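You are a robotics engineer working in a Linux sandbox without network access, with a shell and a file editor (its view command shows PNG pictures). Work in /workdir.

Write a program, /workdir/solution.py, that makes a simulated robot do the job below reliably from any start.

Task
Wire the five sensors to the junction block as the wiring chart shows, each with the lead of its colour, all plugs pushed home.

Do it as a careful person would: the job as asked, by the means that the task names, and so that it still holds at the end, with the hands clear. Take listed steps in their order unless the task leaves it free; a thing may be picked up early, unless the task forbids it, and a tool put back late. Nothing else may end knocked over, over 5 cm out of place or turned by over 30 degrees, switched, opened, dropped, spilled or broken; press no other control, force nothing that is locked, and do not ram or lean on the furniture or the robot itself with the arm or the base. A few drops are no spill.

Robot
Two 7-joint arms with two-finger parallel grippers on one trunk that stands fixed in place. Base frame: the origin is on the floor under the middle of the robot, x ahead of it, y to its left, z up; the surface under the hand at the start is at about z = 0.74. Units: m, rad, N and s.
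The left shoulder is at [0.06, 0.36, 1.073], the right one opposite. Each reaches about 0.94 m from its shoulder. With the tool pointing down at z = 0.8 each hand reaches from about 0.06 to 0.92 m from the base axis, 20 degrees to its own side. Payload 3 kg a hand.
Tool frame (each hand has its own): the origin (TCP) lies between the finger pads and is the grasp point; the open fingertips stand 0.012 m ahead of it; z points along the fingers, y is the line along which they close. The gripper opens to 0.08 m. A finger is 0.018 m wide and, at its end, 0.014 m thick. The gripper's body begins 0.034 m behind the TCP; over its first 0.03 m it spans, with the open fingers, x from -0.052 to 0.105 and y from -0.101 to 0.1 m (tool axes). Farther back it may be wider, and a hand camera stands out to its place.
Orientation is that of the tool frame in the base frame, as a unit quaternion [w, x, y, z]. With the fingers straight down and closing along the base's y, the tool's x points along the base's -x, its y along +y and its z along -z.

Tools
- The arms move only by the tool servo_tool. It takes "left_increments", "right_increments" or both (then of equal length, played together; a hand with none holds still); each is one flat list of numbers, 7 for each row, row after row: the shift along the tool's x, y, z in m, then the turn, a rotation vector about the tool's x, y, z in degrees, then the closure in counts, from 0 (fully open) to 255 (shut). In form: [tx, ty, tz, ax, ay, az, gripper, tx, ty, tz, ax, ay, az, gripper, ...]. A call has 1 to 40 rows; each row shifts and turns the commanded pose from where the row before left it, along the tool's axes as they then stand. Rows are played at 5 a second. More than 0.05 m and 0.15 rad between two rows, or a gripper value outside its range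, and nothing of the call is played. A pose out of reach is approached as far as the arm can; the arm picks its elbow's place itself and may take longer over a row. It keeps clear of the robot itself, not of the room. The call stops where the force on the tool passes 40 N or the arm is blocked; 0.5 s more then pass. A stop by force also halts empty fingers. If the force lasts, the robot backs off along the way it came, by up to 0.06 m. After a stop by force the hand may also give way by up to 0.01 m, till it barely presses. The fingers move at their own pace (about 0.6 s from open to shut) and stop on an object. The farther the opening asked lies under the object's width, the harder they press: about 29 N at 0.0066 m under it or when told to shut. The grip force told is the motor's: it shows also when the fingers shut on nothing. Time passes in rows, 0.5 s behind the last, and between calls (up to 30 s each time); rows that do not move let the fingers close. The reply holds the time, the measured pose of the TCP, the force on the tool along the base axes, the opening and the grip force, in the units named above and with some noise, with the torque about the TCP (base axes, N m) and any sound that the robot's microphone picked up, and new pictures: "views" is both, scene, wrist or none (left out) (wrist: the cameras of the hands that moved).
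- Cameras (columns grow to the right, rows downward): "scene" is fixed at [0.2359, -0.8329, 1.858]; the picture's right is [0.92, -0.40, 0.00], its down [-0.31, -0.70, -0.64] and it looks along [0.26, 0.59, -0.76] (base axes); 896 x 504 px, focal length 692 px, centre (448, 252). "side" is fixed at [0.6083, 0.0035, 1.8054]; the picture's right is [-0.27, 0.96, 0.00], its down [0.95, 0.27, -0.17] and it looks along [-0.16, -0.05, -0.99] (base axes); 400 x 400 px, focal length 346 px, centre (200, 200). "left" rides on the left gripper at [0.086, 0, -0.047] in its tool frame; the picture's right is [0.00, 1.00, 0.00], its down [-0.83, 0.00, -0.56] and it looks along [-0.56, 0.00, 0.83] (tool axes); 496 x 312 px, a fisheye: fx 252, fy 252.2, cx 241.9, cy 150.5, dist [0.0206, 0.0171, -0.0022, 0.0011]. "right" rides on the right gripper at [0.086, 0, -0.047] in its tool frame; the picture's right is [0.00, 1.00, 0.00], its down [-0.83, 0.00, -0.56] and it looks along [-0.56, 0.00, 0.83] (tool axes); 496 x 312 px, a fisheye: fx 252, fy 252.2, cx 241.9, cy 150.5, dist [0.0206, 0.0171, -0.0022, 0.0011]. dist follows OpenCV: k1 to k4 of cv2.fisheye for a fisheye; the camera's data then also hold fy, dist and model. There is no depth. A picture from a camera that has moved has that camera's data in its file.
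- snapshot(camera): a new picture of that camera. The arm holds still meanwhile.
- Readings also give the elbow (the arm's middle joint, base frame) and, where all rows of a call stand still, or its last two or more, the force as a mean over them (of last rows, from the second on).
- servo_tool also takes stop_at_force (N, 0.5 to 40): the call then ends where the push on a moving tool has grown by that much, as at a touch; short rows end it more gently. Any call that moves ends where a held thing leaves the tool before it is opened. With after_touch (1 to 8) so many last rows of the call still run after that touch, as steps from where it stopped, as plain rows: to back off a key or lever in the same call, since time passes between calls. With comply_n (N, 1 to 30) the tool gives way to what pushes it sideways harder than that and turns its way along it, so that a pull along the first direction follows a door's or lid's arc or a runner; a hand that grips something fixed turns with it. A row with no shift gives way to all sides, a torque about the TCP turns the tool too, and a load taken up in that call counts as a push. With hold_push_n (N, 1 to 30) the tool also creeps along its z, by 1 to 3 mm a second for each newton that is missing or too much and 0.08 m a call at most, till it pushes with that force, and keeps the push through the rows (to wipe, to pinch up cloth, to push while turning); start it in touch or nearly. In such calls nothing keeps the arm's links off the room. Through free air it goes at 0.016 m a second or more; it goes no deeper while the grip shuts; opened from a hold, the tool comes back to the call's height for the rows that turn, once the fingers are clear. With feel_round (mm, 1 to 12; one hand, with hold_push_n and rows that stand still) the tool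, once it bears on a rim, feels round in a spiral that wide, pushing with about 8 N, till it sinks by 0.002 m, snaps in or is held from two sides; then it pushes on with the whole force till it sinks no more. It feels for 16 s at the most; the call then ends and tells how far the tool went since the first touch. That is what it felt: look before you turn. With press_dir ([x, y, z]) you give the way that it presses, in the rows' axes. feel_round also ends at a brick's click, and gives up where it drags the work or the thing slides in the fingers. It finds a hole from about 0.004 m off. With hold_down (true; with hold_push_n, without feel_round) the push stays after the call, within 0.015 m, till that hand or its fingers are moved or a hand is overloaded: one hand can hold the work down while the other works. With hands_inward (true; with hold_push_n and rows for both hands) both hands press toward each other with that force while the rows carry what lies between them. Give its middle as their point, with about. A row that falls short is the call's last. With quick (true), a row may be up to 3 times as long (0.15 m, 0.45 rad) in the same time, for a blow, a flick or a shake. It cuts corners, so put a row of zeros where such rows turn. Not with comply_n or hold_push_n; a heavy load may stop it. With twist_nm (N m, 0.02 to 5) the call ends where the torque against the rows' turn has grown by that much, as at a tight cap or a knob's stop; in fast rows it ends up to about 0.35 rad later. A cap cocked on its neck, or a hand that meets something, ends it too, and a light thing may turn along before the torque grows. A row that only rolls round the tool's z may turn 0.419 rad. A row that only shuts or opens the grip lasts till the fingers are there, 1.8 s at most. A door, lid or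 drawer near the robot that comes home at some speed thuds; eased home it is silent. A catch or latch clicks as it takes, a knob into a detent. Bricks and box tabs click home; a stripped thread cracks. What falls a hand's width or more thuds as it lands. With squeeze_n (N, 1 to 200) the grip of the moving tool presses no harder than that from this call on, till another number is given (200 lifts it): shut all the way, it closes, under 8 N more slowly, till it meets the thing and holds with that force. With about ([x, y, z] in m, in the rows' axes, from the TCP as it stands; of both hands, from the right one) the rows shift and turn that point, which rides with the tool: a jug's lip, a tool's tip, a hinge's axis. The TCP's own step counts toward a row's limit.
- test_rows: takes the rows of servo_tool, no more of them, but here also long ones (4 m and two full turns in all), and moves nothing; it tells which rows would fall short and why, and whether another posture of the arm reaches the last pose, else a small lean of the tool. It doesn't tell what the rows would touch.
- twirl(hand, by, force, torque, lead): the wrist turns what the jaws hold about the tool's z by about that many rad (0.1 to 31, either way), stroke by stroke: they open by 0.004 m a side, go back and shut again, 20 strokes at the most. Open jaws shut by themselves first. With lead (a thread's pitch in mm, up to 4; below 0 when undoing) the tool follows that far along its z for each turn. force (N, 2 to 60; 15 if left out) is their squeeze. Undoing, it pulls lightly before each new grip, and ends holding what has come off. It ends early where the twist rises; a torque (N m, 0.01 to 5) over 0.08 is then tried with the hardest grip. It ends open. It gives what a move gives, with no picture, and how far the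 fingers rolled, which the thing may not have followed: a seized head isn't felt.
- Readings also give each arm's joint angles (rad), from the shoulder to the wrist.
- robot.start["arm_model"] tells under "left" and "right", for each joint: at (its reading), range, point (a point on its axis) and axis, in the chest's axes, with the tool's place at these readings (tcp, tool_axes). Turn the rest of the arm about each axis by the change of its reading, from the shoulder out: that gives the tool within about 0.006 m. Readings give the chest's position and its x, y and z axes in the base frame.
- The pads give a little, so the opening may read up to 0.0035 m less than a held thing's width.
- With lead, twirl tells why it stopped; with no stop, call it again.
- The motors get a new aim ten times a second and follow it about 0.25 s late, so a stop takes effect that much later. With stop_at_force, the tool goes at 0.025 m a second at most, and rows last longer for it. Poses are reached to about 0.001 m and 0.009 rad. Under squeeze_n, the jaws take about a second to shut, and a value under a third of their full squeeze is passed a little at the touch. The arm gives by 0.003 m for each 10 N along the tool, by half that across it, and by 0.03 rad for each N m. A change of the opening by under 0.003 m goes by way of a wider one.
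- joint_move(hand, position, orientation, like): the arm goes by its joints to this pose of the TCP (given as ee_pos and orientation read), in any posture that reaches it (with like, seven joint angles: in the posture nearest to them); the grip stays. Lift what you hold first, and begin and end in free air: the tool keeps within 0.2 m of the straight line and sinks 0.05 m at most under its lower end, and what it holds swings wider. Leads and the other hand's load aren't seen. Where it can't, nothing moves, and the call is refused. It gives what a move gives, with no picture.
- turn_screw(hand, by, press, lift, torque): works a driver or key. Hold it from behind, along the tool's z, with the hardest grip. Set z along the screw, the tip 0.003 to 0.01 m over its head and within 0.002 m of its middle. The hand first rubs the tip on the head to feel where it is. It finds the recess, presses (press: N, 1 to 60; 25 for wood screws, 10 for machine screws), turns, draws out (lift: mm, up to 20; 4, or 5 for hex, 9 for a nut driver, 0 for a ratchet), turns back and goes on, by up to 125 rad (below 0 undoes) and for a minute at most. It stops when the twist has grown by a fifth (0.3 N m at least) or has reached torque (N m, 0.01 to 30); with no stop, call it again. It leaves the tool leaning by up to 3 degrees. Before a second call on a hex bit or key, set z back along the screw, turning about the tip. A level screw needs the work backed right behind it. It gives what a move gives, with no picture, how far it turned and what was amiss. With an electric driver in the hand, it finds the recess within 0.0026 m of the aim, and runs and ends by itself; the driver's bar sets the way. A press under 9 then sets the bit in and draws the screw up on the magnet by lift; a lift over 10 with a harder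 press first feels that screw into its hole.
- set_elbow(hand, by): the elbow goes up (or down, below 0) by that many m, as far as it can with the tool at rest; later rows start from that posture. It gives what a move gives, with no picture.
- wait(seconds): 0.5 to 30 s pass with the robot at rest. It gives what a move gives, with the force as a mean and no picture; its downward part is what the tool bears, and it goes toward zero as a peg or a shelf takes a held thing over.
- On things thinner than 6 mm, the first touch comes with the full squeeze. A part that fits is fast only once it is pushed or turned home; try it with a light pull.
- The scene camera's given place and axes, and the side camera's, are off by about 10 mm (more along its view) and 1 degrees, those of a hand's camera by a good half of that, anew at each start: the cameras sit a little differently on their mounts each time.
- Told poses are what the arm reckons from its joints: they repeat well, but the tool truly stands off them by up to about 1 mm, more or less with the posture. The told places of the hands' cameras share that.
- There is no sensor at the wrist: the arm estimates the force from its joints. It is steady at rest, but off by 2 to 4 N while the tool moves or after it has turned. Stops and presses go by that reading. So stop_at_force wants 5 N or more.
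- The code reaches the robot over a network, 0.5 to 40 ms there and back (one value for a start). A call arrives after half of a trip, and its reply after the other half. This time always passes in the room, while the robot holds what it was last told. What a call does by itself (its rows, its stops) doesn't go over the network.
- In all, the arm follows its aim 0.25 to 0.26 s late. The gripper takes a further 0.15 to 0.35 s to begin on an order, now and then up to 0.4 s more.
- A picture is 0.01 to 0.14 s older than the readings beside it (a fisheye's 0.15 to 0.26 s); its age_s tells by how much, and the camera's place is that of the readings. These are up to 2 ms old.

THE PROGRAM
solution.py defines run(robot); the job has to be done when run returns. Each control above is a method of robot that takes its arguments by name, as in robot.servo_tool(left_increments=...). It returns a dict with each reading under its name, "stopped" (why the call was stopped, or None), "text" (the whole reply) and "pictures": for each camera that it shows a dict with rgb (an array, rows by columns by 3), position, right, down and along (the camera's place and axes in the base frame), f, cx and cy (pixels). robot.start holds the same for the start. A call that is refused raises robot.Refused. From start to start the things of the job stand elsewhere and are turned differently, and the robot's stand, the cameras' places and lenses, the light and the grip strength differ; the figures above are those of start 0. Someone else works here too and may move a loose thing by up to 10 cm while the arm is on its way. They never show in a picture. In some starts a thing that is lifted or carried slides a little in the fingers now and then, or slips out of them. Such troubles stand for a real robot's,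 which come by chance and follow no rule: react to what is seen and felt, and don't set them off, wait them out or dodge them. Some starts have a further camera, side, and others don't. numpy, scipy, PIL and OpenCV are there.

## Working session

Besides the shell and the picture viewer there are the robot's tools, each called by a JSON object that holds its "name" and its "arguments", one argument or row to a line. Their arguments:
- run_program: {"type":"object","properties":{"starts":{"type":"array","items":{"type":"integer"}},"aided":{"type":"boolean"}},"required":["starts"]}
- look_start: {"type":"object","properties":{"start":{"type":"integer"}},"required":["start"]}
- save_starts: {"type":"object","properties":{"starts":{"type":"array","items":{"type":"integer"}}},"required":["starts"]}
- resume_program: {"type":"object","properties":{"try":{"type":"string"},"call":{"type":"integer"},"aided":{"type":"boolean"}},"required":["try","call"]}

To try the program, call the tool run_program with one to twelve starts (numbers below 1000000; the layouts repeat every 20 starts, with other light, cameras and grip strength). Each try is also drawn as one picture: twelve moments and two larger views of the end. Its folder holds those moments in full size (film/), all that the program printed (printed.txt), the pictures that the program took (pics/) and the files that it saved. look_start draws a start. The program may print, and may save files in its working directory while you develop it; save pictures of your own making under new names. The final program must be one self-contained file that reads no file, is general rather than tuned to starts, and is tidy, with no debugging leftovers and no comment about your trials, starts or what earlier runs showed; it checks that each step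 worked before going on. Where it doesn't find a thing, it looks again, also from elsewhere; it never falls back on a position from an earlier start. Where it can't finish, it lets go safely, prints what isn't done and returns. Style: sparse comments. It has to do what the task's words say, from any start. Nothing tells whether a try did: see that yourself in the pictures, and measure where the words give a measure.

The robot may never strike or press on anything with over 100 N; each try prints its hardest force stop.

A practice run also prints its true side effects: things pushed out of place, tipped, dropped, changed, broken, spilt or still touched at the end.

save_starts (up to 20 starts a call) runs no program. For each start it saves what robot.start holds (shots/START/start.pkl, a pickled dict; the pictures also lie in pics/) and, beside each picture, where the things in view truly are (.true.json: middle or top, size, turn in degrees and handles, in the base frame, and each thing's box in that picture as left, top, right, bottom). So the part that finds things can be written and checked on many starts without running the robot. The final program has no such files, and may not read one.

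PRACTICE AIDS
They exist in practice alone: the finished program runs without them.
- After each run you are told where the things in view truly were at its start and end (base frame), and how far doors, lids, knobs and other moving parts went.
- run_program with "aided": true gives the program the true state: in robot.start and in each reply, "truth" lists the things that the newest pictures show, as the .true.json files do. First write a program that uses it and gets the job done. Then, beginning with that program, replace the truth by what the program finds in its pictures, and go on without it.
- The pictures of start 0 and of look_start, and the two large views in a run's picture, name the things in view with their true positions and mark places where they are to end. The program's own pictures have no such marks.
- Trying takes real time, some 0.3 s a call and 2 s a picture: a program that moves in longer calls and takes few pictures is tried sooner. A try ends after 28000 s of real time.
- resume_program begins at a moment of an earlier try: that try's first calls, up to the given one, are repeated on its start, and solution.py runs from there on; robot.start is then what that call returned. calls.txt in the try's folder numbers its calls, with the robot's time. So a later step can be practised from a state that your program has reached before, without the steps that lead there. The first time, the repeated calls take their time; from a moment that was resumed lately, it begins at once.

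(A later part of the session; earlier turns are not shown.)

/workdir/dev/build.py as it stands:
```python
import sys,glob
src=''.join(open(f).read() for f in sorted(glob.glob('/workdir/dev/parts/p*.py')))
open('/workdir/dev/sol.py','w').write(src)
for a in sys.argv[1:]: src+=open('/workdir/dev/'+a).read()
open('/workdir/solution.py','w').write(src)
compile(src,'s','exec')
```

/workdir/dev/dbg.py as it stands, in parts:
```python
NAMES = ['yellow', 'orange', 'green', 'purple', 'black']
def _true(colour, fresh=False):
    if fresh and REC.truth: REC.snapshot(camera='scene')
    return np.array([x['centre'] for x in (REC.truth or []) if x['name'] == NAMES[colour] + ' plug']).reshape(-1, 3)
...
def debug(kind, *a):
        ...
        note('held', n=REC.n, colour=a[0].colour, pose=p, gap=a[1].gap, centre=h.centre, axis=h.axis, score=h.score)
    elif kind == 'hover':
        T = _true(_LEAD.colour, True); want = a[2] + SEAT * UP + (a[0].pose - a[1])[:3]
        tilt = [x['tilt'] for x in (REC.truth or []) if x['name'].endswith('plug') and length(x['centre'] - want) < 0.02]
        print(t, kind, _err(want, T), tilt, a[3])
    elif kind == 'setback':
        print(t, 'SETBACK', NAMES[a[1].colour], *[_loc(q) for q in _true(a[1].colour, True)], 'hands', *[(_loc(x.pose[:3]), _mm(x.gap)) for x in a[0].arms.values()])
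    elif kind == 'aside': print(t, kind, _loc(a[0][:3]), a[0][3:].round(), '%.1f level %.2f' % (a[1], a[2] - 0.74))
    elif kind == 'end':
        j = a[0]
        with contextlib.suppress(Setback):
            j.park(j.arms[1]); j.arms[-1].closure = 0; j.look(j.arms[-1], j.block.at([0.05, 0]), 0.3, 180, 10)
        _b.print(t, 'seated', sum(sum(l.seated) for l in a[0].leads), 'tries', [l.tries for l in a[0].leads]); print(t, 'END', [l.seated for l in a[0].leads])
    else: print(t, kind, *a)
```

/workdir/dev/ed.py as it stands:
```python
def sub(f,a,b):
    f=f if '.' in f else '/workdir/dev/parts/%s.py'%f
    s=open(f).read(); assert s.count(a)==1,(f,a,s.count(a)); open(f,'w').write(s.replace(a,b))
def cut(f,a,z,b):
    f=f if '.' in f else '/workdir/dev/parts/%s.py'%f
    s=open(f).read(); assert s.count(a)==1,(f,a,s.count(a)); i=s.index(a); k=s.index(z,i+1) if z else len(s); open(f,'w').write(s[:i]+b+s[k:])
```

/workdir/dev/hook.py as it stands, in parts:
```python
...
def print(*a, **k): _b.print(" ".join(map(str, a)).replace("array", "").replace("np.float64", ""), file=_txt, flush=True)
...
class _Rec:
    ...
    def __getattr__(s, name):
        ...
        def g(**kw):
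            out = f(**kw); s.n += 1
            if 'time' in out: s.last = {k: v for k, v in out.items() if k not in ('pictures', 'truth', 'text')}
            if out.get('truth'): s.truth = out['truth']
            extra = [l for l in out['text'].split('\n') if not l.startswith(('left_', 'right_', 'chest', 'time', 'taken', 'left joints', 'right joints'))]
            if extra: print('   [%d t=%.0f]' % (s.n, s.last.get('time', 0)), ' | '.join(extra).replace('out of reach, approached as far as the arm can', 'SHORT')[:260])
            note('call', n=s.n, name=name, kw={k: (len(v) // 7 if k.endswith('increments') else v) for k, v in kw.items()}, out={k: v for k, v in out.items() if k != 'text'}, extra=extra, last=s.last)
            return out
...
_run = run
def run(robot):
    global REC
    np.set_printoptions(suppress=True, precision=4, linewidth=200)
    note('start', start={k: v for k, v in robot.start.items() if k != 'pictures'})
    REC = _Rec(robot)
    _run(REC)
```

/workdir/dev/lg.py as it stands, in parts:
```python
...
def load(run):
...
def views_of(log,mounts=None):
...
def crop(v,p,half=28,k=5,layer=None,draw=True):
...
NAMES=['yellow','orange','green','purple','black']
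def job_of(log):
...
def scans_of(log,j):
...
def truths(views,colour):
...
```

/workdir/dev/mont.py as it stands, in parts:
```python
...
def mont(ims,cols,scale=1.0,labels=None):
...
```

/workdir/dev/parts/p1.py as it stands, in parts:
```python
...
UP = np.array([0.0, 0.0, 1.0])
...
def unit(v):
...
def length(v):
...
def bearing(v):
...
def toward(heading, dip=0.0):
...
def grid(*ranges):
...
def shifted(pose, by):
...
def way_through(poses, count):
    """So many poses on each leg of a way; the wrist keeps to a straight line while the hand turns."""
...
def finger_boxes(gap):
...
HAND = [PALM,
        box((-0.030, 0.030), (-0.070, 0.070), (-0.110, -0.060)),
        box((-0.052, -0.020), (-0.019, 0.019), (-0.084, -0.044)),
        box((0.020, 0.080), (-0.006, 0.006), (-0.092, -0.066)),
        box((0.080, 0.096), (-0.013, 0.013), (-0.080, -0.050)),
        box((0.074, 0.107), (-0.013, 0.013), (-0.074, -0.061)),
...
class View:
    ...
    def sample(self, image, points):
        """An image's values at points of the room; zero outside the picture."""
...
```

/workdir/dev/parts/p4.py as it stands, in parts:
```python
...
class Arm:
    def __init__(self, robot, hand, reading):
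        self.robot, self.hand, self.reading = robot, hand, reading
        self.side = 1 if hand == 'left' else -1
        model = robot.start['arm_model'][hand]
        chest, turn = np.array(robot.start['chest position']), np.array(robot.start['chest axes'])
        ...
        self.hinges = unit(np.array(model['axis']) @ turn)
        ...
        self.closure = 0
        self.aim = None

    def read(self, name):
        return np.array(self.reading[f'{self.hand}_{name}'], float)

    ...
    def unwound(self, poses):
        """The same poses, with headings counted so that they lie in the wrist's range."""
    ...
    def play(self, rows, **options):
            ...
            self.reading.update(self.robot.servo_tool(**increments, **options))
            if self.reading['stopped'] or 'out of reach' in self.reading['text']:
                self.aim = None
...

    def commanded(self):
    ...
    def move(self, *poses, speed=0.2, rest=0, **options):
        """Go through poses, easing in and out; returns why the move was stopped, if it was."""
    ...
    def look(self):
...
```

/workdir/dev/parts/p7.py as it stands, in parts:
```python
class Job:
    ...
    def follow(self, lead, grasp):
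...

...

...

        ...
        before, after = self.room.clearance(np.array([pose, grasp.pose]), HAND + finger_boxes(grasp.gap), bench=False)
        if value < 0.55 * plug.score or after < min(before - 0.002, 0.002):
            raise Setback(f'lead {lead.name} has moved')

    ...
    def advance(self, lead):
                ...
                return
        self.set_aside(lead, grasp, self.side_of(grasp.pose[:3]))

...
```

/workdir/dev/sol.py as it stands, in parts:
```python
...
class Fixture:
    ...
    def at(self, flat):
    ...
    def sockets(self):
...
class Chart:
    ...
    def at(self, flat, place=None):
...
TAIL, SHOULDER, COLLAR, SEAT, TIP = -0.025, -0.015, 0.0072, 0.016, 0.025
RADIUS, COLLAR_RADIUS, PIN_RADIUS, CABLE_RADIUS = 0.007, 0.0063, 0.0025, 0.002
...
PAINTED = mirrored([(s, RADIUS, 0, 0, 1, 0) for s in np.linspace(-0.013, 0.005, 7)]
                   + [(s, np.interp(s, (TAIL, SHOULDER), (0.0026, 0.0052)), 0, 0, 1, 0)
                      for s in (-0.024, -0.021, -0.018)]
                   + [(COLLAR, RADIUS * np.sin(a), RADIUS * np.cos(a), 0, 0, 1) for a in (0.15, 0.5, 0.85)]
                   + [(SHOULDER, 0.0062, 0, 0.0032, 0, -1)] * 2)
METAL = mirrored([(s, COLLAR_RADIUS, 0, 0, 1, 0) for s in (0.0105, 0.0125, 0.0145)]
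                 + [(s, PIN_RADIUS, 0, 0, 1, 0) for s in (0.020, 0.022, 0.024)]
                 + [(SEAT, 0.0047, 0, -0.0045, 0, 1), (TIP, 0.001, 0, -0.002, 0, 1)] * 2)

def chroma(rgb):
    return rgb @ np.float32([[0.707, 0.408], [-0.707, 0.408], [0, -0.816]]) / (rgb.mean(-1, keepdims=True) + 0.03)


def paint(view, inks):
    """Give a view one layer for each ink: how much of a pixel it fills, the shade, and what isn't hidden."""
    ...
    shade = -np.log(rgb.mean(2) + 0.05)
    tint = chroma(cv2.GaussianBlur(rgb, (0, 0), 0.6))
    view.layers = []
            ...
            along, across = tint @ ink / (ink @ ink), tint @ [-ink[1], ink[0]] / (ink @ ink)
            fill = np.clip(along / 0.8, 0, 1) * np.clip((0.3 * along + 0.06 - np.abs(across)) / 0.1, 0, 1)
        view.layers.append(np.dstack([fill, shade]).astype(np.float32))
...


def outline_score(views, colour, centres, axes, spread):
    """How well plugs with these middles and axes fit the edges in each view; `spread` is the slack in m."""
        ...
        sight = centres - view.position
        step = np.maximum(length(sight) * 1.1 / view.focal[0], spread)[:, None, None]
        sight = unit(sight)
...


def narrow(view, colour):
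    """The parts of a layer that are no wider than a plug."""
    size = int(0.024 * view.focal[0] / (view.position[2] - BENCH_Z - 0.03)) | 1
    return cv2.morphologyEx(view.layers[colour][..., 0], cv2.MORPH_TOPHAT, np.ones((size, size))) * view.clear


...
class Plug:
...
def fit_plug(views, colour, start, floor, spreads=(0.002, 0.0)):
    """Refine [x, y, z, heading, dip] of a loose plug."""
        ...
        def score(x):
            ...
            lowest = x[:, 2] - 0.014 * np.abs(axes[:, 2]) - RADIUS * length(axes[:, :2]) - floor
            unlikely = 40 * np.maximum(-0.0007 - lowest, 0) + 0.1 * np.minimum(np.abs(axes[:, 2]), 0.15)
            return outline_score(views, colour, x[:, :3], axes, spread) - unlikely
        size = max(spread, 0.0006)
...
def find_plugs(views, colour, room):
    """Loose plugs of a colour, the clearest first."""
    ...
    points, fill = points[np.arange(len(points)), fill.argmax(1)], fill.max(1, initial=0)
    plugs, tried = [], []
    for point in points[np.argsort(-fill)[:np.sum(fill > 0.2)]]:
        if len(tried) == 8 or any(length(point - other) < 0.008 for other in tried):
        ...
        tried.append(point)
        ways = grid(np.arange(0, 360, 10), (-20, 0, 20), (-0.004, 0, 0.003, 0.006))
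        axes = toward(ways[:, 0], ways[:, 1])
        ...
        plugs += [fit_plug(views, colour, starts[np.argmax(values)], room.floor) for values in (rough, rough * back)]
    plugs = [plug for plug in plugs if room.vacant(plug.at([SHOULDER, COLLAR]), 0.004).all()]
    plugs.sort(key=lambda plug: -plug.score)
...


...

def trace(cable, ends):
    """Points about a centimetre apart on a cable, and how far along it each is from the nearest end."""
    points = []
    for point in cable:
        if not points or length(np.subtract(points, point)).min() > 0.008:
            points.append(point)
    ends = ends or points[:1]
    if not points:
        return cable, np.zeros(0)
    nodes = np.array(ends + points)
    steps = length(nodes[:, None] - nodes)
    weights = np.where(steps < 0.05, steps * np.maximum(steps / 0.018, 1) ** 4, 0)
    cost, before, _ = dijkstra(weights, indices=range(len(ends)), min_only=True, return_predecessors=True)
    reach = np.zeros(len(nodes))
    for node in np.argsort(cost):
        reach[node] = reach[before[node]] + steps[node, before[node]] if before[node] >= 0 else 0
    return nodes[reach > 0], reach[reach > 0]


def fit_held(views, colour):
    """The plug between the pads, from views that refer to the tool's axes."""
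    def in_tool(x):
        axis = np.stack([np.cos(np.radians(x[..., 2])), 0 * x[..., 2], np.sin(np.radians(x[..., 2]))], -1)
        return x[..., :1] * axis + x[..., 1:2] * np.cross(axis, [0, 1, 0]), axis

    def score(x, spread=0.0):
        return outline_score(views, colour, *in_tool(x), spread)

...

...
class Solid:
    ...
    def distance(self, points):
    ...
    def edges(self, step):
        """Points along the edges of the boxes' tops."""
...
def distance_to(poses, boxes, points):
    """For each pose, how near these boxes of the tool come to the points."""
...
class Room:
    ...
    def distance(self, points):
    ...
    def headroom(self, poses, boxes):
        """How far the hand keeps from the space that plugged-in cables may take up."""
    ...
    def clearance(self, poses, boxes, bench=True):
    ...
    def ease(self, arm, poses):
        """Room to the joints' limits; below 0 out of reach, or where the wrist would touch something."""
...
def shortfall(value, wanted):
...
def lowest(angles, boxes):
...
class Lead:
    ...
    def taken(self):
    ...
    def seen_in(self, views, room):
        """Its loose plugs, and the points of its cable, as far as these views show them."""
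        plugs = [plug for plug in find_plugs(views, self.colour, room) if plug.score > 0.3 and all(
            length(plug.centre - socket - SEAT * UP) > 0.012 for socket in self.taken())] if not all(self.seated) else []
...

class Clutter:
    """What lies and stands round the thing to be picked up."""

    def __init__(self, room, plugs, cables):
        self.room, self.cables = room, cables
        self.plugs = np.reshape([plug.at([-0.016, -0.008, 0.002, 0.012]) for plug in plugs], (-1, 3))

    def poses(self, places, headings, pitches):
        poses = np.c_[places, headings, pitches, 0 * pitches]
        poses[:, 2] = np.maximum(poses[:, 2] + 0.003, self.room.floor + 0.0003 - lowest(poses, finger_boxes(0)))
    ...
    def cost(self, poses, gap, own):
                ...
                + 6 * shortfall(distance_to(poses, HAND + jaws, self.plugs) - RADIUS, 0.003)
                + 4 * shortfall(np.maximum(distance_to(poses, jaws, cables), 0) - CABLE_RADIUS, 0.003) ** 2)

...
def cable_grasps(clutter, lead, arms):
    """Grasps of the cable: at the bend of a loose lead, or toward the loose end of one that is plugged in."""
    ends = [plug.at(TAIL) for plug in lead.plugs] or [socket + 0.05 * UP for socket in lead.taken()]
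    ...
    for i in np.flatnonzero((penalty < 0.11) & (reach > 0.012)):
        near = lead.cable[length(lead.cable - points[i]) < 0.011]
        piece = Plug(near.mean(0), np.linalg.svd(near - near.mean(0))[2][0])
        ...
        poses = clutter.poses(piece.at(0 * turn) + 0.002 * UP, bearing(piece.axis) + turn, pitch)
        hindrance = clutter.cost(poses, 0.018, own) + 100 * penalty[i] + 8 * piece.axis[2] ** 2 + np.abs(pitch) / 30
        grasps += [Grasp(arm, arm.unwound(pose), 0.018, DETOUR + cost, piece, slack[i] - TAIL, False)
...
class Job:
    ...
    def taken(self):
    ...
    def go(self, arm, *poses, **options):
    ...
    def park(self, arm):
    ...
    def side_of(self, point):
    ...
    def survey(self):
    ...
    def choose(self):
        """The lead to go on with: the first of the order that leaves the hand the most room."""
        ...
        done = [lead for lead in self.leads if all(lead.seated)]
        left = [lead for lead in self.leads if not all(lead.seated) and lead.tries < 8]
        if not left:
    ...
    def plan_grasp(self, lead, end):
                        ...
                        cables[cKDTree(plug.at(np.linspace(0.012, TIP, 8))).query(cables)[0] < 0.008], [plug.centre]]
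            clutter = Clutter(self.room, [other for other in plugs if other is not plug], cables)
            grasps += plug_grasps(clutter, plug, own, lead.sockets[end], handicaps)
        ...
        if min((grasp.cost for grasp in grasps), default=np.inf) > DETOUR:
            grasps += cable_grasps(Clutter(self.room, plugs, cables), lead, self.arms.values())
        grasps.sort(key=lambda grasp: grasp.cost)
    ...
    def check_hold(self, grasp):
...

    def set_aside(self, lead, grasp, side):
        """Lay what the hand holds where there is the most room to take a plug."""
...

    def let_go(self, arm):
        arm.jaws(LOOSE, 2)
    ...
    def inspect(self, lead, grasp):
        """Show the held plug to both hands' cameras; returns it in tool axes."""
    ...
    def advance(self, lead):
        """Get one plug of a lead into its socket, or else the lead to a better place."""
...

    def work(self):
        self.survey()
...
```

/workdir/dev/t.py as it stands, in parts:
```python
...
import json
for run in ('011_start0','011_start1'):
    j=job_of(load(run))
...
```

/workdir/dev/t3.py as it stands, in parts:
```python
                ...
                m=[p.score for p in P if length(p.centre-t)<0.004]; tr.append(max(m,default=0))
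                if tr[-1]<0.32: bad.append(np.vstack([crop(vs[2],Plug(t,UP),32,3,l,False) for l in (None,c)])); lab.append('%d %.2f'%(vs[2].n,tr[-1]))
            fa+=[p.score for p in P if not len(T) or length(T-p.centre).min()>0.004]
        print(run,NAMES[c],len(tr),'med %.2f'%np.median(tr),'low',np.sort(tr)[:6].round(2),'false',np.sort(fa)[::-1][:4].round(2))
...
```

View /workdir/v/a.png

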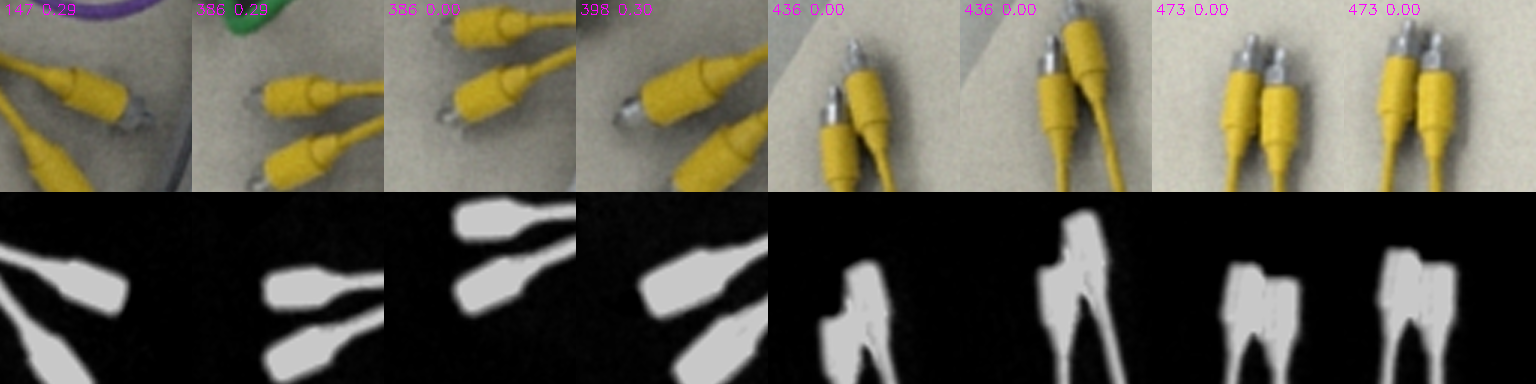

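```bash
cd /workdir/dev; python3 - <<'E'
from ed import *
sub('p3','(-20, 0, 20), (-0.004','(-20, 0, 20, 45), (-0.004')
E
python3 build.py hook.py dbg.py
cat > t4.py <<'E'
from lg import *
import inspect
D=[]
for run in ('011_start0','012_start1'):
    log=load(run); j=job_of(log); S=scans_of(log,j)[::2]; socks=np.r_[j.block.sockets(),j.rail.sockets()]+SEAT*UP
    for vs in S:
        L=[]
        for c in range(5):
            T=truths(vs,c)
            for p in find_plugs(vs,c,j.room):
                if length(socks-p.centre).min()<0.015 or p.score<0.15: continue
                d=length(T-p.centre).min(initial=1)
                if d<0.003 or d>0.008: L.append((c,p,d<0.003,d))
        D.append((vs,j.inks,L,run))
        for v in vs: v.layers=[]
src0=inspect.getsource(sol.paint); src1=inspect.getsource(sol.outline_score)
for scale,step,blur in ((0.8,1.1,.6),(1.0,1.1,.6),(1.2,1.1,.6),(0.8,1.7,.6),(1.0,1.7,.6),(1.2,1.7,.6),(1.0,2.2,.6),(1.0,1.5,.4)):
    exec(src0.replace('along / 0.8','along / %f'%scale).replace('(0, 0), 0.6','(0, 0), %f'%blur),sol.__dict__); exec(src1.replace('* 1.1 /','* %f /'%step),sol.__dict__)
    R=[]
    for vs,inks,L,run in D:
        for v in vs: sol.paint(v,inks)
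        R+=[(c,ok,sol.outline_score(vs,c,p.centre[None],p.axis[None],0)[0],vs[2].n,d) for c,p,ok,d in L]
        for v in vs: v.layers=[]
    R=np.array(R)
    print(scale,step,blur,*['%s %.2f %.2f/%.2f %.2f |'%(NAMES[c][0],*np.percentile(R[(R[:,0]==c)&(R[:,1]==1),2],(50,10)),*np.sort(np.r_[0,0,R[(R[:,0]==c)&(R[:,1]==0),2]])[:-3:-1]) for c in range(5)])
F=R[R[:,1]==0]; print(F[np.argsort(-F[:,2])[:8]])
E
python3 t4.py
```

```text
0.8 1.1 0.6 y 0.40 0.30/0.38 0.37 | o 0.43 0.39/0.36 0.34 | g 0.45 0.39/0.34 0.32 | p 0.47 0.44/0.44 0.36 | b 0.43 0.40/0.39 0.38 |
1.0 1.1 0.6 y 0.33 0.25/0.33 0.32 | o 0.36 0.32/0.32 0.32 | g 0.38 0.32/0.31 0.29 | p 0.42 0.38/0.42 0.30 | b 0.43 0.40/0.39 0.38 |
1.2 1.1 0.6 y 0.30 0.22/0.29 0.29 | o 0.31 0.28/0.29 0.28 | g 0.33 0.28/0.27 0.26 | p 0.36 0.33/0.37 0.26 | b 0.43 0.40/0.39 0.38 |
0.8 1.7 0.6 y 0.52 0.41/0.47 0.45 | o 0.54 0.51/0.41 0.41 | g 0.56 0.51/0.41 0.40 | p 0.58 0.56/0.52 0.46 | b 0.53 0.50/0.42 0.40 |
1.0 1.7 0.6 y 0.44 0.35/0.40 0.39 | o 0.47 0.44/0.39 0.37 | g 0.48 0.42/0.37 0.36 | p 0.54 0.51/0.51 0.40 | b 0.53 0.50/0.42 0.40 |
1.2 1.7 0.6 y 0.38 0.31/0.36 0.35 | o 0.40 0.37/0.35 0.32 | g 0.41 0.36/0.33 0.32 | p 0.47 0.44/0.46 0.35 | b 0.53 0.50/0.42 0.40 |
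1.0 2.2 0.6 y 0.49 0.38/0.43 0.43 | o 0.52 0.49/0.41 0.38 | g 0.53 0.46/0.42 0.38 | p 0.59 0.57/0.54 0.47 | b 0.56 0.52/0.42 0.42 |
1.0 1.5 0.4 y 0.43 0.34/0.39 0.38 | o 0.45 0.42/0.38 0.37 | g 0.47 0.41/0.37 0.36 | p 0.53 0.50/0.50 0.39 | b 0.51 0.47/0.41 0.39 |
[[  3.       0.       0.4985 241.       0.0232]
 [  4.       0.       0.4064  93.       0.0676]
 [  0.       0.       0.3911 339.       0.0589]
 [  4.       0.       0.3876  93.       0.0757]
 [  4.       0.       0.3857 339.       0.0387]
 [  3.       0.       0.3857 147.       0.0128]
 [  1.       0.       0.3816 441.       0.1344]
 [  0.       0.       0.3799 255.       0.0933]]
```

```bash
cd /workdir/dev; python3 - <<'E'
from ed import *
sub('p3','* 1.1 / view','* 1.7 / view')
cut('t4.py','src0=',None,'''F=sorted([(p.score,i,c,p) for i,(vs,inks,L,run) in enumerate(D) for c,p,ok,d in L if not ok],key=lambda x:-x[0])[:12]
for s,i,c,p in F: print(D[i][3],D[i][0][2].n,NAMES[c],'%.2f'%s,p.centre.round(3),p.axis.round(1))
cv2.imwrite('../v/a.png',mont([np.vstack([crop(v,p,32,2) for v in D[i][0]]) for s,i,c,p in F],12,1,['%s %.2f'%(NAMES[c][0],s) for s,i,c,p in F]))
print(np.sort([p.score for d in D for c,p,ok,_ in d[2] if ok]).round(2)[:20])
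''')
E
python3 build.py hook.py dbg.py; python3 t4.py
```

```text
011_start0 241 purple 0.53 [ 0.656 -0.115  0.829] [0.8 0.5 0. ]
011_start0 339 yellow 0.47 [ 0.557 -0.243  0.78 ] [ 0.2 -0.8 -0.6]
012_start1 147 purple 0.47 [ 0.498 -0.151  0.757] [-1.   0.2 -0. ]
011_start0 339 black 0.46 [ 0.646 -0.141  0.797] [ 0.8 -0.6 -0. ]
012_start1 562 black 0.45 [0.739 0.034 0.788] [ 0.3 -0.6 -0.8]
012_start1 255 yellow 0.44 [ 0.756 -0.133  0.808] [0.7 0.6 0.3]
011_start0 44 black 0.44 [0.444 0.135 0.746] [ 0.3  0.9 -0. ]
011_start0 339 black 0.42 [0.188 0.427 0.761] [-0.5  0.8 -0.3]
011_start0 441 orange 0.42 [ 0.597 -0.105  0.848] [-0.8  0.4 -0.5]
012_start1 255 yellow 0.42 [ 0.739 -0.149  0.789] [0.9 0.3 0.3]
011_start0 339 green 0.41 [ 0.49  -0.175  0.769] [ 0.1 -0.7 -0.7]
011_start0 93 black 0.41 [ 0.723 -0.141  0.804] [ 0.9 -0.2 -0.4]
[0.2  0.39 0.41 0.42 0.44 0.45 0.47 0.47 0.48 0.48 0.48 0.49 0.49 0.49 0.5  0.5  0.5  0.51 0.51 0.51]
```

View /workdir/v/a.png

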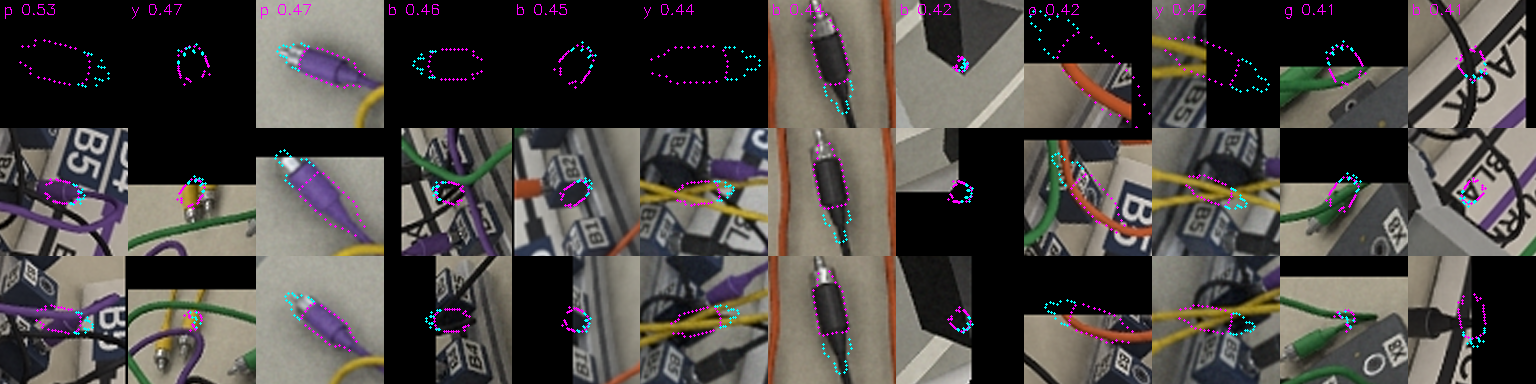

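```bash
cd /workdir/dev; python3 - <<'E'
from ed import *
cut('p3','def outline_score(','def narrow(','''def outline_score(views, colour, centres, axes, spread, hidden=0.15):
    """How well plugs with these middles and axes fit the views' edges, with `spread` m of slack.

    The share `hidden` of the outline may be out of sight at no loss.
    """
    total = seen = sense = 0
    for view in views:
        layer, sight = view.layers[colour], centres - view.position
        step = np.maximum(length(sight) * 1.7 / view.focal[0], spread)[:, None, None]
        sight = unit(sight)
        aside = unit(np.cross(axes, sight))
        near = np.cross(axes, aside)
        facing = -np.sign(np.sum(axes * sight, -1, keepdims=True))
        frame = np.stack([axes, aside, near, near * facing], 1)
        rim = centres[:, None] + OUTLINE[:, :4] @ frame
        out = step * (OUTLINE[:, 4:] @ np.stack([aside, np.cross(sight, aside)], 1))
        fill, shade = np.moveaxis(view.sample(layer, rim - out) - view.sample(layer, rim + out), -1, 0)
        edge = np.where(np.arange(len(OUTLINE)) < len(PAINTED), fill, 0.5 * np.tanh(np.abs(shade) / 0.5))
        clear = view.sample(view.clear, rim + out)
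        total, seen = total + (edge * clear).sum(1), seen + clear.sum(1)
        sense = sense - view.sample(layer, centres[:, None] + ENDS[:, None] * axes[:, None])[..., 0] @ np.sign(ENDS)
    return total / np.maximum(seen, (1 - hidden) * len(views) * len(OUTLINE)) + 0.03 * sense / len(views)


''')
sub('p3','''

def chroma(''','''OUTLINE = np.r_[PAINTED, METAL]
# Along the axis: the colour goes on behind the plug, but not before it.
ENDS = np.array([-0.032, -0.027, -0.022, 0.017, 0.023, 0.029])


def chroma(''')
sub('p3','int(0.024 * view.focal[0]','int(0.032 * view.focal[0]')
sub('p3','no wider than a plug','no wider than two plugs')
sub('p3','''0.1 * np.minimum(np.abs(axes[:, 2]), 0.15)
''','''0.1 * np.minimum(np.abs(axes[:, 2]), 0.15) + lowest
''')
cut('p3','        ways = grid(np.arange(0, 360, 10)','    plugs = [plug for plug in plugs if room.vacant','''        starts = np.c_[point + offsets, ways[:, :2]]
        rough = outline_score(views, colour, starts[:, :3], axes, 0.0025)
        best = np.argmax(rough)
        unlike = (axes @ axes[best] < 0) | (length(offsets - offsets[best]) > 0.012)
        plugs += [fit_plug(views, colour, starts[np.argmax(values)], room.floor)
                  for values in (rough, rough * unlike) if values.max() > 0.2]
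''')
sub('p3','''    plugs, tried = [], []
''','''    headings, alongs = np.arange(0, 360, 10), (-0.004, 0, 0.003, 0.006)
    ways = np.r_[grid(headings, (-20, 0, 20, 45), alongs, [0]), grid(headings, [0], alongs, (-RADIUS, RADIUS))]
    axes = toward(ways[:, 0], ways[:, 1])
    offsets = ways[:, 2:3] * axes + ways[:, 3:] * toward(ways[:, 0] + 90)
    plugs, tried = [], []
''')
cut('p3','def trace(','def fit_held(','''def trace(cable, ends):
    """Points about a centimetre apart on a cable, the end that each is nearest to along it, and how far."""
    nodes = list(ends)
    for point in cable:
        if not nodes or length(np.subtract(nodes, point)).min() > 0.008:
            nodes.append(point)
    nodes = np.array(nodes)
    steps = length(nodes[:, None] - nodes)
    weights = np.where(steps < 0.05, steps * np.maximum(steps / 0.018, 1) ** 4, 0)
    cost, before, end = dijkstra(weights, indices=range(len(ends) or 1), min_only=True, return_predecessors=True)
    reach = np.zeros(len(nodes))
    for node in np.argsort(cost):
        reach[node] = reach[before[node]] + steps[node, before[node]] if before[node] >= 0 else 0
    return nodes[reach > 0], end[reach > 0], reach[reach > 0]


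def fit_standing(views, colour, socket):
    """How clearly a plug of this colour stands in a socket, and how far above home."""
    rises = np.arange(-0.002, 0.012, 0.0005)
    centres = socket + np.outer(SEAT + rises, UP)
    scores = np.array([outline_score([view], colour, centres, 0 * centres - UP, 0.0015) for view in views])
    scores = scores[np.argsort(-scores.max(1))[:3]].mean(0)
    return scores.max(), rises[scores.argmax()]


''')
sub('p3','*in_tool(x), spread)','*in_tool(x), spread, hidden=0.4)')
sub('p6','plug.score > 0.3 and','plug.score > 0.42 and')
cut('p6','class Clutter:','    def poses(','''class Clutter:
    """What lies and stands round the thing to be picked up."""

    def __init__(self, room, plugs, cables, attached):
        self.room, self.cables = room, cables
        self.attached = attached[attached[:, 2] > room.floor + 0.015]
        self.plugs = np.reshape([plug.at([-0.016, -0.008, 0.002, 0.012]) for plug in plugs], (-1, 3))

''')
sub('p6','''                + 4 * shortfall(np.maximum''','''                + 2 * shortfall(distance_to(poses, HAND, self.attached), 0.005)
                + 4 * shortfall(np.maximum''')
cut('p6','''    """Grasps of the cable: at the bend''','''        near = lead.cable[length''','''    """Grasps of the cable near a loose plug or, with none in sight, far from the end that is known."""
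    if not len(lead.cable):
        return []
    ends = [plug.at(TAIL) for plug in lead.plugs] + [socket + 0.05 * UP for socket in lead.taken()]
    points, end, reach = trace(lead.cable, ends)
    penalty = np.where(end < len(lead.plugs), reach, 1) if lead.plugs else reach.max(initial=0) - reach
    slack = penalty + 0.06 * (not lead.plugs)
    grasps = []
    for i in np.flatnonzero((penalty < 0.16) & (reach > (0.012 if lead.plugs else 0.09))):
''')
sub('p6','100 * penalty[i] +','60 * penalty[i] +')
sub('p7','if other is not plug], cables)','if other is not plug], cables, lead.cable)')
sub('p7','Clutter(self.room, plugs, cables)','Clutter(self.room, plugs, cables, lead.cable)')
cut('p7','    def set_aside(','    def let_go(','''    def free_place(self, lead, grasp):
        """The pose at which to lay down what the hand holds, so that its plug is easy to take; and that plug."""
        arm, room, block = grasp.arm, self.room, self.block
        if lead.taken():
            turns = np.arange(60, 116, 5.0)
            axes = toward(room.heading + np.r_[turns, -turns])
            plugs = lead.taken()[0] + 0.28 * axes
            cost = 8 * shortfall(np.abs((plugs - block.at([0, 0])) @ block.left), 0.33)
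        else:
            side = self.side_of(grasp.pose[:3])
            x, y, turns = grid(np.arange(-0.04, 0.17, 0.02), (0.2, 0.24, 0.28, 0.32), (-30, -15, 0, 15, 30)).T
            plugs, axes = block.at(np.c_[x, y * side]), toward(room.heading - 105 * side + turns)
            cost = 10 * np.abs(y - 0.22) + np.abs(turns) / 30 + 5 * np.abs(x)
        others = [other.cable for other in self.leads if other is not lead] + [room.edges[:1]]
        others += [plug.at([TAIL, 0, TIP]) for plug in lead.plugs]
        area = plugs[:, None] + grid((0.03, 0, -0.04, -0.08), (-0.02, 0, 0.02)) @ np.stack([axes, np.cross(UP, axes)], 1)
        area[..., 2] = room.floor + RADIUS
        flip = 180 * round((grasp.pose[3] - bearing(grasp.held.axis)) / 180)
        level = grasp.pose[4] - np.cos(np.radians(flip)) * np.degrees(np.arcsin(grasp.held.axis[2]))
        poses = np.c_[plugs - min(grasp.slack, 0.1) * axes, grid(bearing(axes) + flip, [np.clip(level, -20, 30)], [0])]
        poses[:, 2] = room.floor + 0.003 - lowest(poses, finger_boxes(0))
        poses = arm.unwound(poses)
        cost += (8 * shortfall(cKDTree(np.concatenate(others)).query(area)[0], 0.04).mean(1)
                 + 8 * shortfall(room.distance(area), 0.03).max(1)
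                 + 60 * np.maximum((block.at([-0.08, 0]) - area) @ block.ahead, 0).max(1)
                 + 12 * shortfall(room.ease(arm, poses), 0.25) ** 2
                 + 20 * shortfall(room.clearance(poses, HAND, bench=False), 0.03)
                 + 3 * length(poses[:, :2] - grasp.pose[:2]) + np.abs(poses[:, 3] - grasp.pose[3]) / 200)
        best = np.argmin(cost)
        return poses[best], Plug(area[best, 4], axes[best])

    def set_aside(self, lead, grasp):
        arm, floor = grasp.arm, self.room.floor
        pose, plug = self.free_place(lead, grasp)
        start = arm.commanded()
        if self.room.headroom(way_through([grasp.pose, pose], 12), finger_boxes(0)).min() > -0.04:
            level = floor + 0.07
        else:
            level = floor + (0.25 if lead.taken() else 0.34)
        top = shifted(start, max(level - start[2], 0) * UP)
        over = shifted(pose, (min(level, floor + 0.13) - pose[2]) * UP)
        bend = way_through([top, over], 3)[2]
        bend[2] = top[2]
        debug('aside', pose, 0, level)
        self.go(arm, top, bend, over, speed=0.12)
        self.check_hold(grasp)
        lead.plugs = [plug]
        self.go(arm, shifted(pose, 0.03 * UP), speed=0.08)
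        arm.move(pose, speed=0.025, stop_at_force=6)
        self.let_go(arm)

''')
sub('p4','''            if self.reading['stopped'] or''','''            self.popped |= 'pop' in self.reading['text']
            if self.reading['stopped'] or''')
sub('p4','''        self.aim = None

    def read(''','''        self.aim = None
        self.popped = False

    def read(''')
cut('p7','    def work(','def run(','''    def audit(self):
        """Look at all sockets and note which of them hold their plug."""
        views = []
        for arm in self.arms.values():
            self.park(self.arms[-arm.side])
            arm.closure, arm.popped = 0, False
            views += [self.look(arm, fixture.at([0, 0.03 * arm.side]) + 0.02 * UP, 0.22, self.room.heading + 180 - turn * arm.side, -15)
                      for fixture, turn in ((self.block, 15), (self.block, 65), (self.rail, 55), (self.rail, 15))]
        for lead, end in itertools.product(self.leads, (0, 1)):
            score, rise = fit_standing(views, lead.colour, lead.sockets[end])
            debug('audit', lead, end, score, rise)
            lead.seated[end] = lead.seated[end] and score > 0.25
        debug('audited', self)

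    def work(self):
        self.survey()
        while lead := self.choose():
            lead.tries += 1
            try:
                self.advance(lead)
            except Setback as why:
                print(why)
                debug('setback', self, lead)
                for arm in self.arms.values():
                    if arm.closure and arm.pose[2] < 1.07:
                        self.let_go(arm)
            if any(arm.popped for arm in self.arms.values()) or not self.choose():
                self.audit()
        debug('end', self)
        for arm in self.arms.values():
            self.park(arm)


''')
sub('p7','lead.tries < 8','lead.tries < 10')
cut('dbg.py',"        with contextlib.suppress(Setback):","        _b.print(t, 'seated'",'')
sub('dbg.py',"    elif kind == 'end':",'''    elif kind == 'audit': _AUD.append('%s%d%s %.2f %.1f' % (NAMES[a[0].colour][0], a[1], '+' if a[0].seated[a[1]] else '-', a[2], 1000 * a[3]))
    elif kind == 'audited': print(t, 'audit', ' | '.join(_AUD)); _AUD.clear()
    elif kind == 'end':''')
sub('dbg.py',"def _true(","_AUD = []\ndef _true(")
sub('hook.py',"'left joints', 'right joints'))","'left joints', 'right joints', 'the left tool', 'the right tool', 'stops so')) and 'it sank and' not in l")
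E
python3 build.py hook.py dbg.py; sed -i 's/tr\[-1\]<0.32/tr[-1]<0.45/; s/fa+=\[p.score for p in P if not len(T) or length(T-p.centre).min()>0.004\]/fa+=[p.score for p in P if length(T-p.centre).min(initial=1)>0.004 and length(socks-p.centre).min()>0.015]/' t3.py; python3 t3.py 011_start0 012_start1
```

```text
011_start0 yellow 25 med 0.63 low [0.   0.   0.   0.53 0.61 0.62] false [0.35 0.34 0.34 0.33]
011_start0 orange 9 med 0.67 low [0.61 0.66 0.66 0.67 0.67 0.68] false [0.4  0.38 0.36 0.36]
011_start0 green 12 med 0.65 low [0.58 0.61 0.62 0.64 0.65 0.65] false [0.39 0.35 0.33 0.31]
011_start0 purple 6 med 0.67 low [0.65 0.66 0.67 0.68 0.68 0.68] false [0.41 0.37 0.37 0.36]
011_start0 black 3 med 0.72 low [0.58 0.72 0.74] false [0.4  0.38 0.35 0.35]
80.21255397796631 22
012_start1 yellow 23 med 0.54 low [0.4  0.45 0.47 0.48 0.48 0.48] false [0.42 0.41 0.39 0.39]
012_start1 orange 18 med 0.62 low [0.52 0.54 0.55 0.58 0.61 0.61] false [0.35 0.33 0.33 0.33]
012_start1 green 5 med 0.61 low [0.59 0.6  0.61 0.62 0.63] false [0.39 0.32 0.31 0.3 ]
012_start1 purple 7 med 0.44 low [0.   0.   0.   0.44 0.64 0.65] false [0.48 0.39 0.38 0.37]
012_start1 black 4 med 0.59 low [0.58 0.58 0.6  0.67] false [0.4  0.38 0.38 0.36]
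137.69293904304504 35
```

```bash
cd /workdir/dev; python3 - <<'E'
from lg import *
log=load('012_start1'); j=job_of(log)
for v in views_of(log,j.mounts):
    if 142<v.n<178: print(v.n,v.last['time'],[t for t in truths([v],3) if t[2]<0.77], np.round(v.last[v.hand+'_ee_pos'],2))
E
sed -i 's/self.set_aside(lead, grasp, self.side_of(grasp.pose\[:3\]))/self.set_aside(lead, grasp)/; s/value < 0.55 \* plug.score/value < 0.6 * plug.score/' parts/p7.py; sed -i 's/plug.score > 0.42 and/plug.score > 0.44 and/' parts/p6.py; python3 build.py hook.py dbg.py
```

```text
143 279.7 [array([ 0.491, -0.15 ,  0.747])] [ 0.62 -0.24  0.91]
145 282.1 [array([ 0.492, -0.146,  0.747])] [ 0.53 -0.27  0.91]
147 284.2 [array([ 0.492, -0.146,  0.747])] [ 0.61 -0.31  0.89]
149 287.9 [array([ 0.492, -0.147,  0.747])] [ 0.55 -0.13  0.93]
151 290.2 [array([ 0.493, -0.144,  0.747])] [ 0.47 -0.18  0.9 ]
153 292.4 [array([ 0.491, -0.151,  0.747])] [ 0.54 -0.23  0.92]
155 295.6 [array([ 0.491, -0.151,  0.747])] [ 0.68 -0.26  0.99]
157 297.9 [array([ 0.491, -0.151,  0.747])] [ 0.57 -0.33  0.99]
159 300.3 [array([ 0.491, -0.151,  0.747])] [ 0.68 -0.38  0.97]
164 318.8 [array([ 0.491, -0.151,  0.747])] [ 0.68 -0.02  0.98]
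166 321.1 [array([ 0.491, -0.151,  0.747])] [ 0.57 -0.09  0.99]
168 323.2 [array([ 0.491, -0.151,  0.747])] [ 0.68 -0.14  0.97]
170 327.0 [array([ 0.491, -0.151,  0.747])] [ 0.49 -0.08  0.92]
172 329.6 [array([ 0.491, -0.151,  0.747])] [ 0.46 -0.19  0.89]
174 331.9 [array([ 0.491, -0.151,  0.747])] [ 0.51 -0.24  0.91]
177 343.7 [array([ 0.491, -0.151,  0.747])] [ 0.49 -0.16  0.8 ]
```

{"name": "run_program", "arguments": {
  "starts": [0,2,3],
  "aided": true
}}

```text
start 0: the program ran to its end; ended at 1553 s after 770 calls; force stops 0; side effects: none; picture: runs/013_start0/film.png
truly, at the start (base frame, m): yellow lead middle [0.555, -0.387, 0.743]; yellow plug middle [0.563, -0.273, 0.747], turned 161.0 degrees; yellow plug middle [0.609, -0.286, 0.747], turned -14.0 degrees; orange lead middle [0.451, 0.145, 0.743]; orange plug middle [0.38, 0.063, 0.747], turned 156.0 degrees; orange plug middle [0.422, 0.03, 0.747], turned 151.0 degrees; green lead middle [0.785, 0.236, 0.743]; green plug middle [0.719, 0.142, 0.747], turned 153.0 degrees; green plug middle [0.763, 0.123, 0.747], turned 143.0 degrees; purple lead middle [0.385, -0.298, 0.743]; purple plug middle [0.424, -0.191, 0.747], turned 145.0 degrees; purple plug middle [0.465, -0.216, 0.747], turned -30.0 degrees; black lead middle [0.45, 0.242, 0.745]; black plug middle [0.386, 0.146, 0.747], turned 159.0 degrees; black plug middle [0.441, 0.127, 0.747], turned 172.0 degrees; wiring chart middle [0.848, -0.131, 0.873], turned -88.0 degrees
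truly, at the end (base frame, m): yellow lead middle [0.602, 0.021, 0.834]; yellow plug middle [0.662, 0.07, 0.813], turned -45.0 degrees; yellow plug middle [0.482, 0.022, 0.788], turned 4.0 degrees; orange lead middle [0.612, 0.055, 0.808]; orange plug middle [0.532, 0.022, 0.787], turned 102.0 degrees; orange plug middle [0.662, 0.011, 0.814], turned -16.0 degrees; green lead middle [0.586, -0.019, 0.828]; green plug middle [0.662, -0.05, 0.813], turned 74.0 degrees; green plug middle [0.482, -0.074, 0.788], turned -21.0 degrees; purple lead middle [0.648, -0.062, 0.865]; purple plug middle [0.533, -0.026, 0.788], turned -8.0 degrees; purple plug middle [0.662, -0.11, 0.813], turned 101.0 degrees; black lead middle [0.606, -0.161, 0.803]; black plug middle [0.662, -0.17, 0.813], turned -146.0 degrees; black plug middle [0.532, -0.122, 0.787], turned 163.0 degrees
769 t=1548 seated 10 tries [6, 6, 7, 4, 4]

start 2: the program ran to its end; ended at 1905 s after 929 calls; force stops 0; side effects: none; picture: runs/013_start2/film.png
truly, at the start (base frame, m): yellow lead middle [0.71, -0.368, 0.743]; yellow plug middle [0.661, -0.265, 0.747], turned -169.0 degrees; yellow plug middle [0.708, -0.253, 0.747], turned 15.0 degrees; orange lead middle [0.577, 0.202, 0.745]; orange plug middle [0.501, 0.118, 0.747], turned -43.0 degrees; orange plug middle [0.545, 0.091, 0.747], turned -21.0 degrees; green lead middle [0.751, 0.265, 0.743]; green plug middle [0.704, 0.161, 0.747], turned 164.0 degrees; green plug middle [0.751, 0.151, 0.747], turned 154.0 degrees; purple lead middle [0.624, -0.473, 0.743]; purple plug middle [0.59, -0.363, 0.747], turned -178.0 degrees; purple plug middle [0.638, -0.359, 0.747], turned 7.0 degrees; black lead middle [0.56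, 0.207, 0.745]; black plug middle [0.598, 0.099, 0.748], turned -62.0 degrees; black plug middle [0.649, 0.131, 0.748], turned -100.0 degrees
truly, at the end (base frame, m): yellow lead middle [0.69, -0.031, 0.839]; yellow plug middle [0.583, -0.028, 0.787], turned -4.0 degrees; yellow plug middle [0.762, 0.021, 0.813], turned 66.0 degrees; orange lead middle [0.713, -0.067, 0.814]; orange plug middle [0.632, -0.028, 0.787], turned -60.0 degrees; orange plug middle [0.762, -0.04, 0.813], turned -142.0 degrees; green lead middle [0.732, -0.192, 0.806]; green plug middle [0.762, -0.101, 0.815], turned -27.0 degrees; green plug middle [0.725, -0.165, 0.756], turned -26.0 degrees; purple lead middle [0.734, -0.093, 0.835]; purple plug middle [0.761, -0.162, 0.815], turned 43.0 degrees; purple plug middle [0.632, -0.076, 0.787], turned -4.0 degrees; black lead middle [0.723, -0.256, 0.811]; black plug middle [0.762, -0.219, 0.813], turned 105.0 degrees; black plug middle [0.653, -0.397, 0.753], turned 162.0 degrees
928 t=1900 seated 8 tries [3, 7, 10, 5, 10]

start 3: the program ran to its end; ended at 2312 s after 1127 calls; force stops 1, the hardest at 40 N; side effects: sw black lead a on the floor; sw black lead b on the floor; picture: runs/013_start3/film.png
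truly, at the start (base frame, m): yellow lead middle [0.779, -0.275, 0.743]; yellow plug middle [0.708, -0.185, 0.747], turned -156.0 degrees; yellow plug middle [0.751, -0.164, 0.747], turned 29.0 degrees; orange lead middle [0.515, 0.422, 0.743]; orange plug middle [0.547, 0.312, 0.747], turned -155.0 degrees; orange plug middle [0.585, 0.334, 0.747], turned 27.0 degrees; green lead middle [0.688, 0.353, 0.744]; green plug middle [0.715, 0.244, 0.747], turned 24.0 degrees; green plug middle [0.755, 0.259, 0.747], turned 24.0 degrees; purple lead middle [0.58, -0.244, 0.743]; purple plug middle [0.559, -0.132, 0.747], turned 176.0 degrees; purple plug middle [0.607, -0.133, 0.747], turned 1.0 degrees; black lead middle [0.628, 0.335, 0.744]; black plug middle [0.579, 0.231, 0.747], turned -15.0 degrees; black plug middle [0.626, 0.221, 0.747], turned -15.0 degrees
truly, at the end (base frame, m): yellow lead middle [0.482, 0.143, 0.735]; yellow plug middle [0.427, 0.142, 0.565], turned -52.0 degrees; yellow plug middle [0.582, 0.122, 0.789], turned -72.0 degrees; orange lead middle [0.531, -0.006, 0.77]; orange plug middle [0.416, -0.038, 0.676], turned -149.0 degrees; orange plug middle [0.678, -0.049, 0.751], turned -124.0 degrees; green lead middle [0.699, 0.079, 0.829]; green plug middle [0.582, 0.026, 0.787], turned 180.0 degrees; green plug middle [0.762, 0.051, 0.813], turned 176.0 degrees; purple lead middle [0.737, 0.037, 0.811]; purple plug middle [0.762, -0.01, 0.814], turned 35.0 degrees; purple plug middle [0.632, 0.074, 0.787], turned 10.0 degrees; black lead middle [0.267, -0.534, 0.007]; black plug middle [0.245, -0.626, 0.007], turned -59.0 degrees; black plug middle [0.329, -0.626, 0.007], turned 20.0 degrees
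1126 t=2308 seated 5 tries [10, 10, 4, 5, 10]
```

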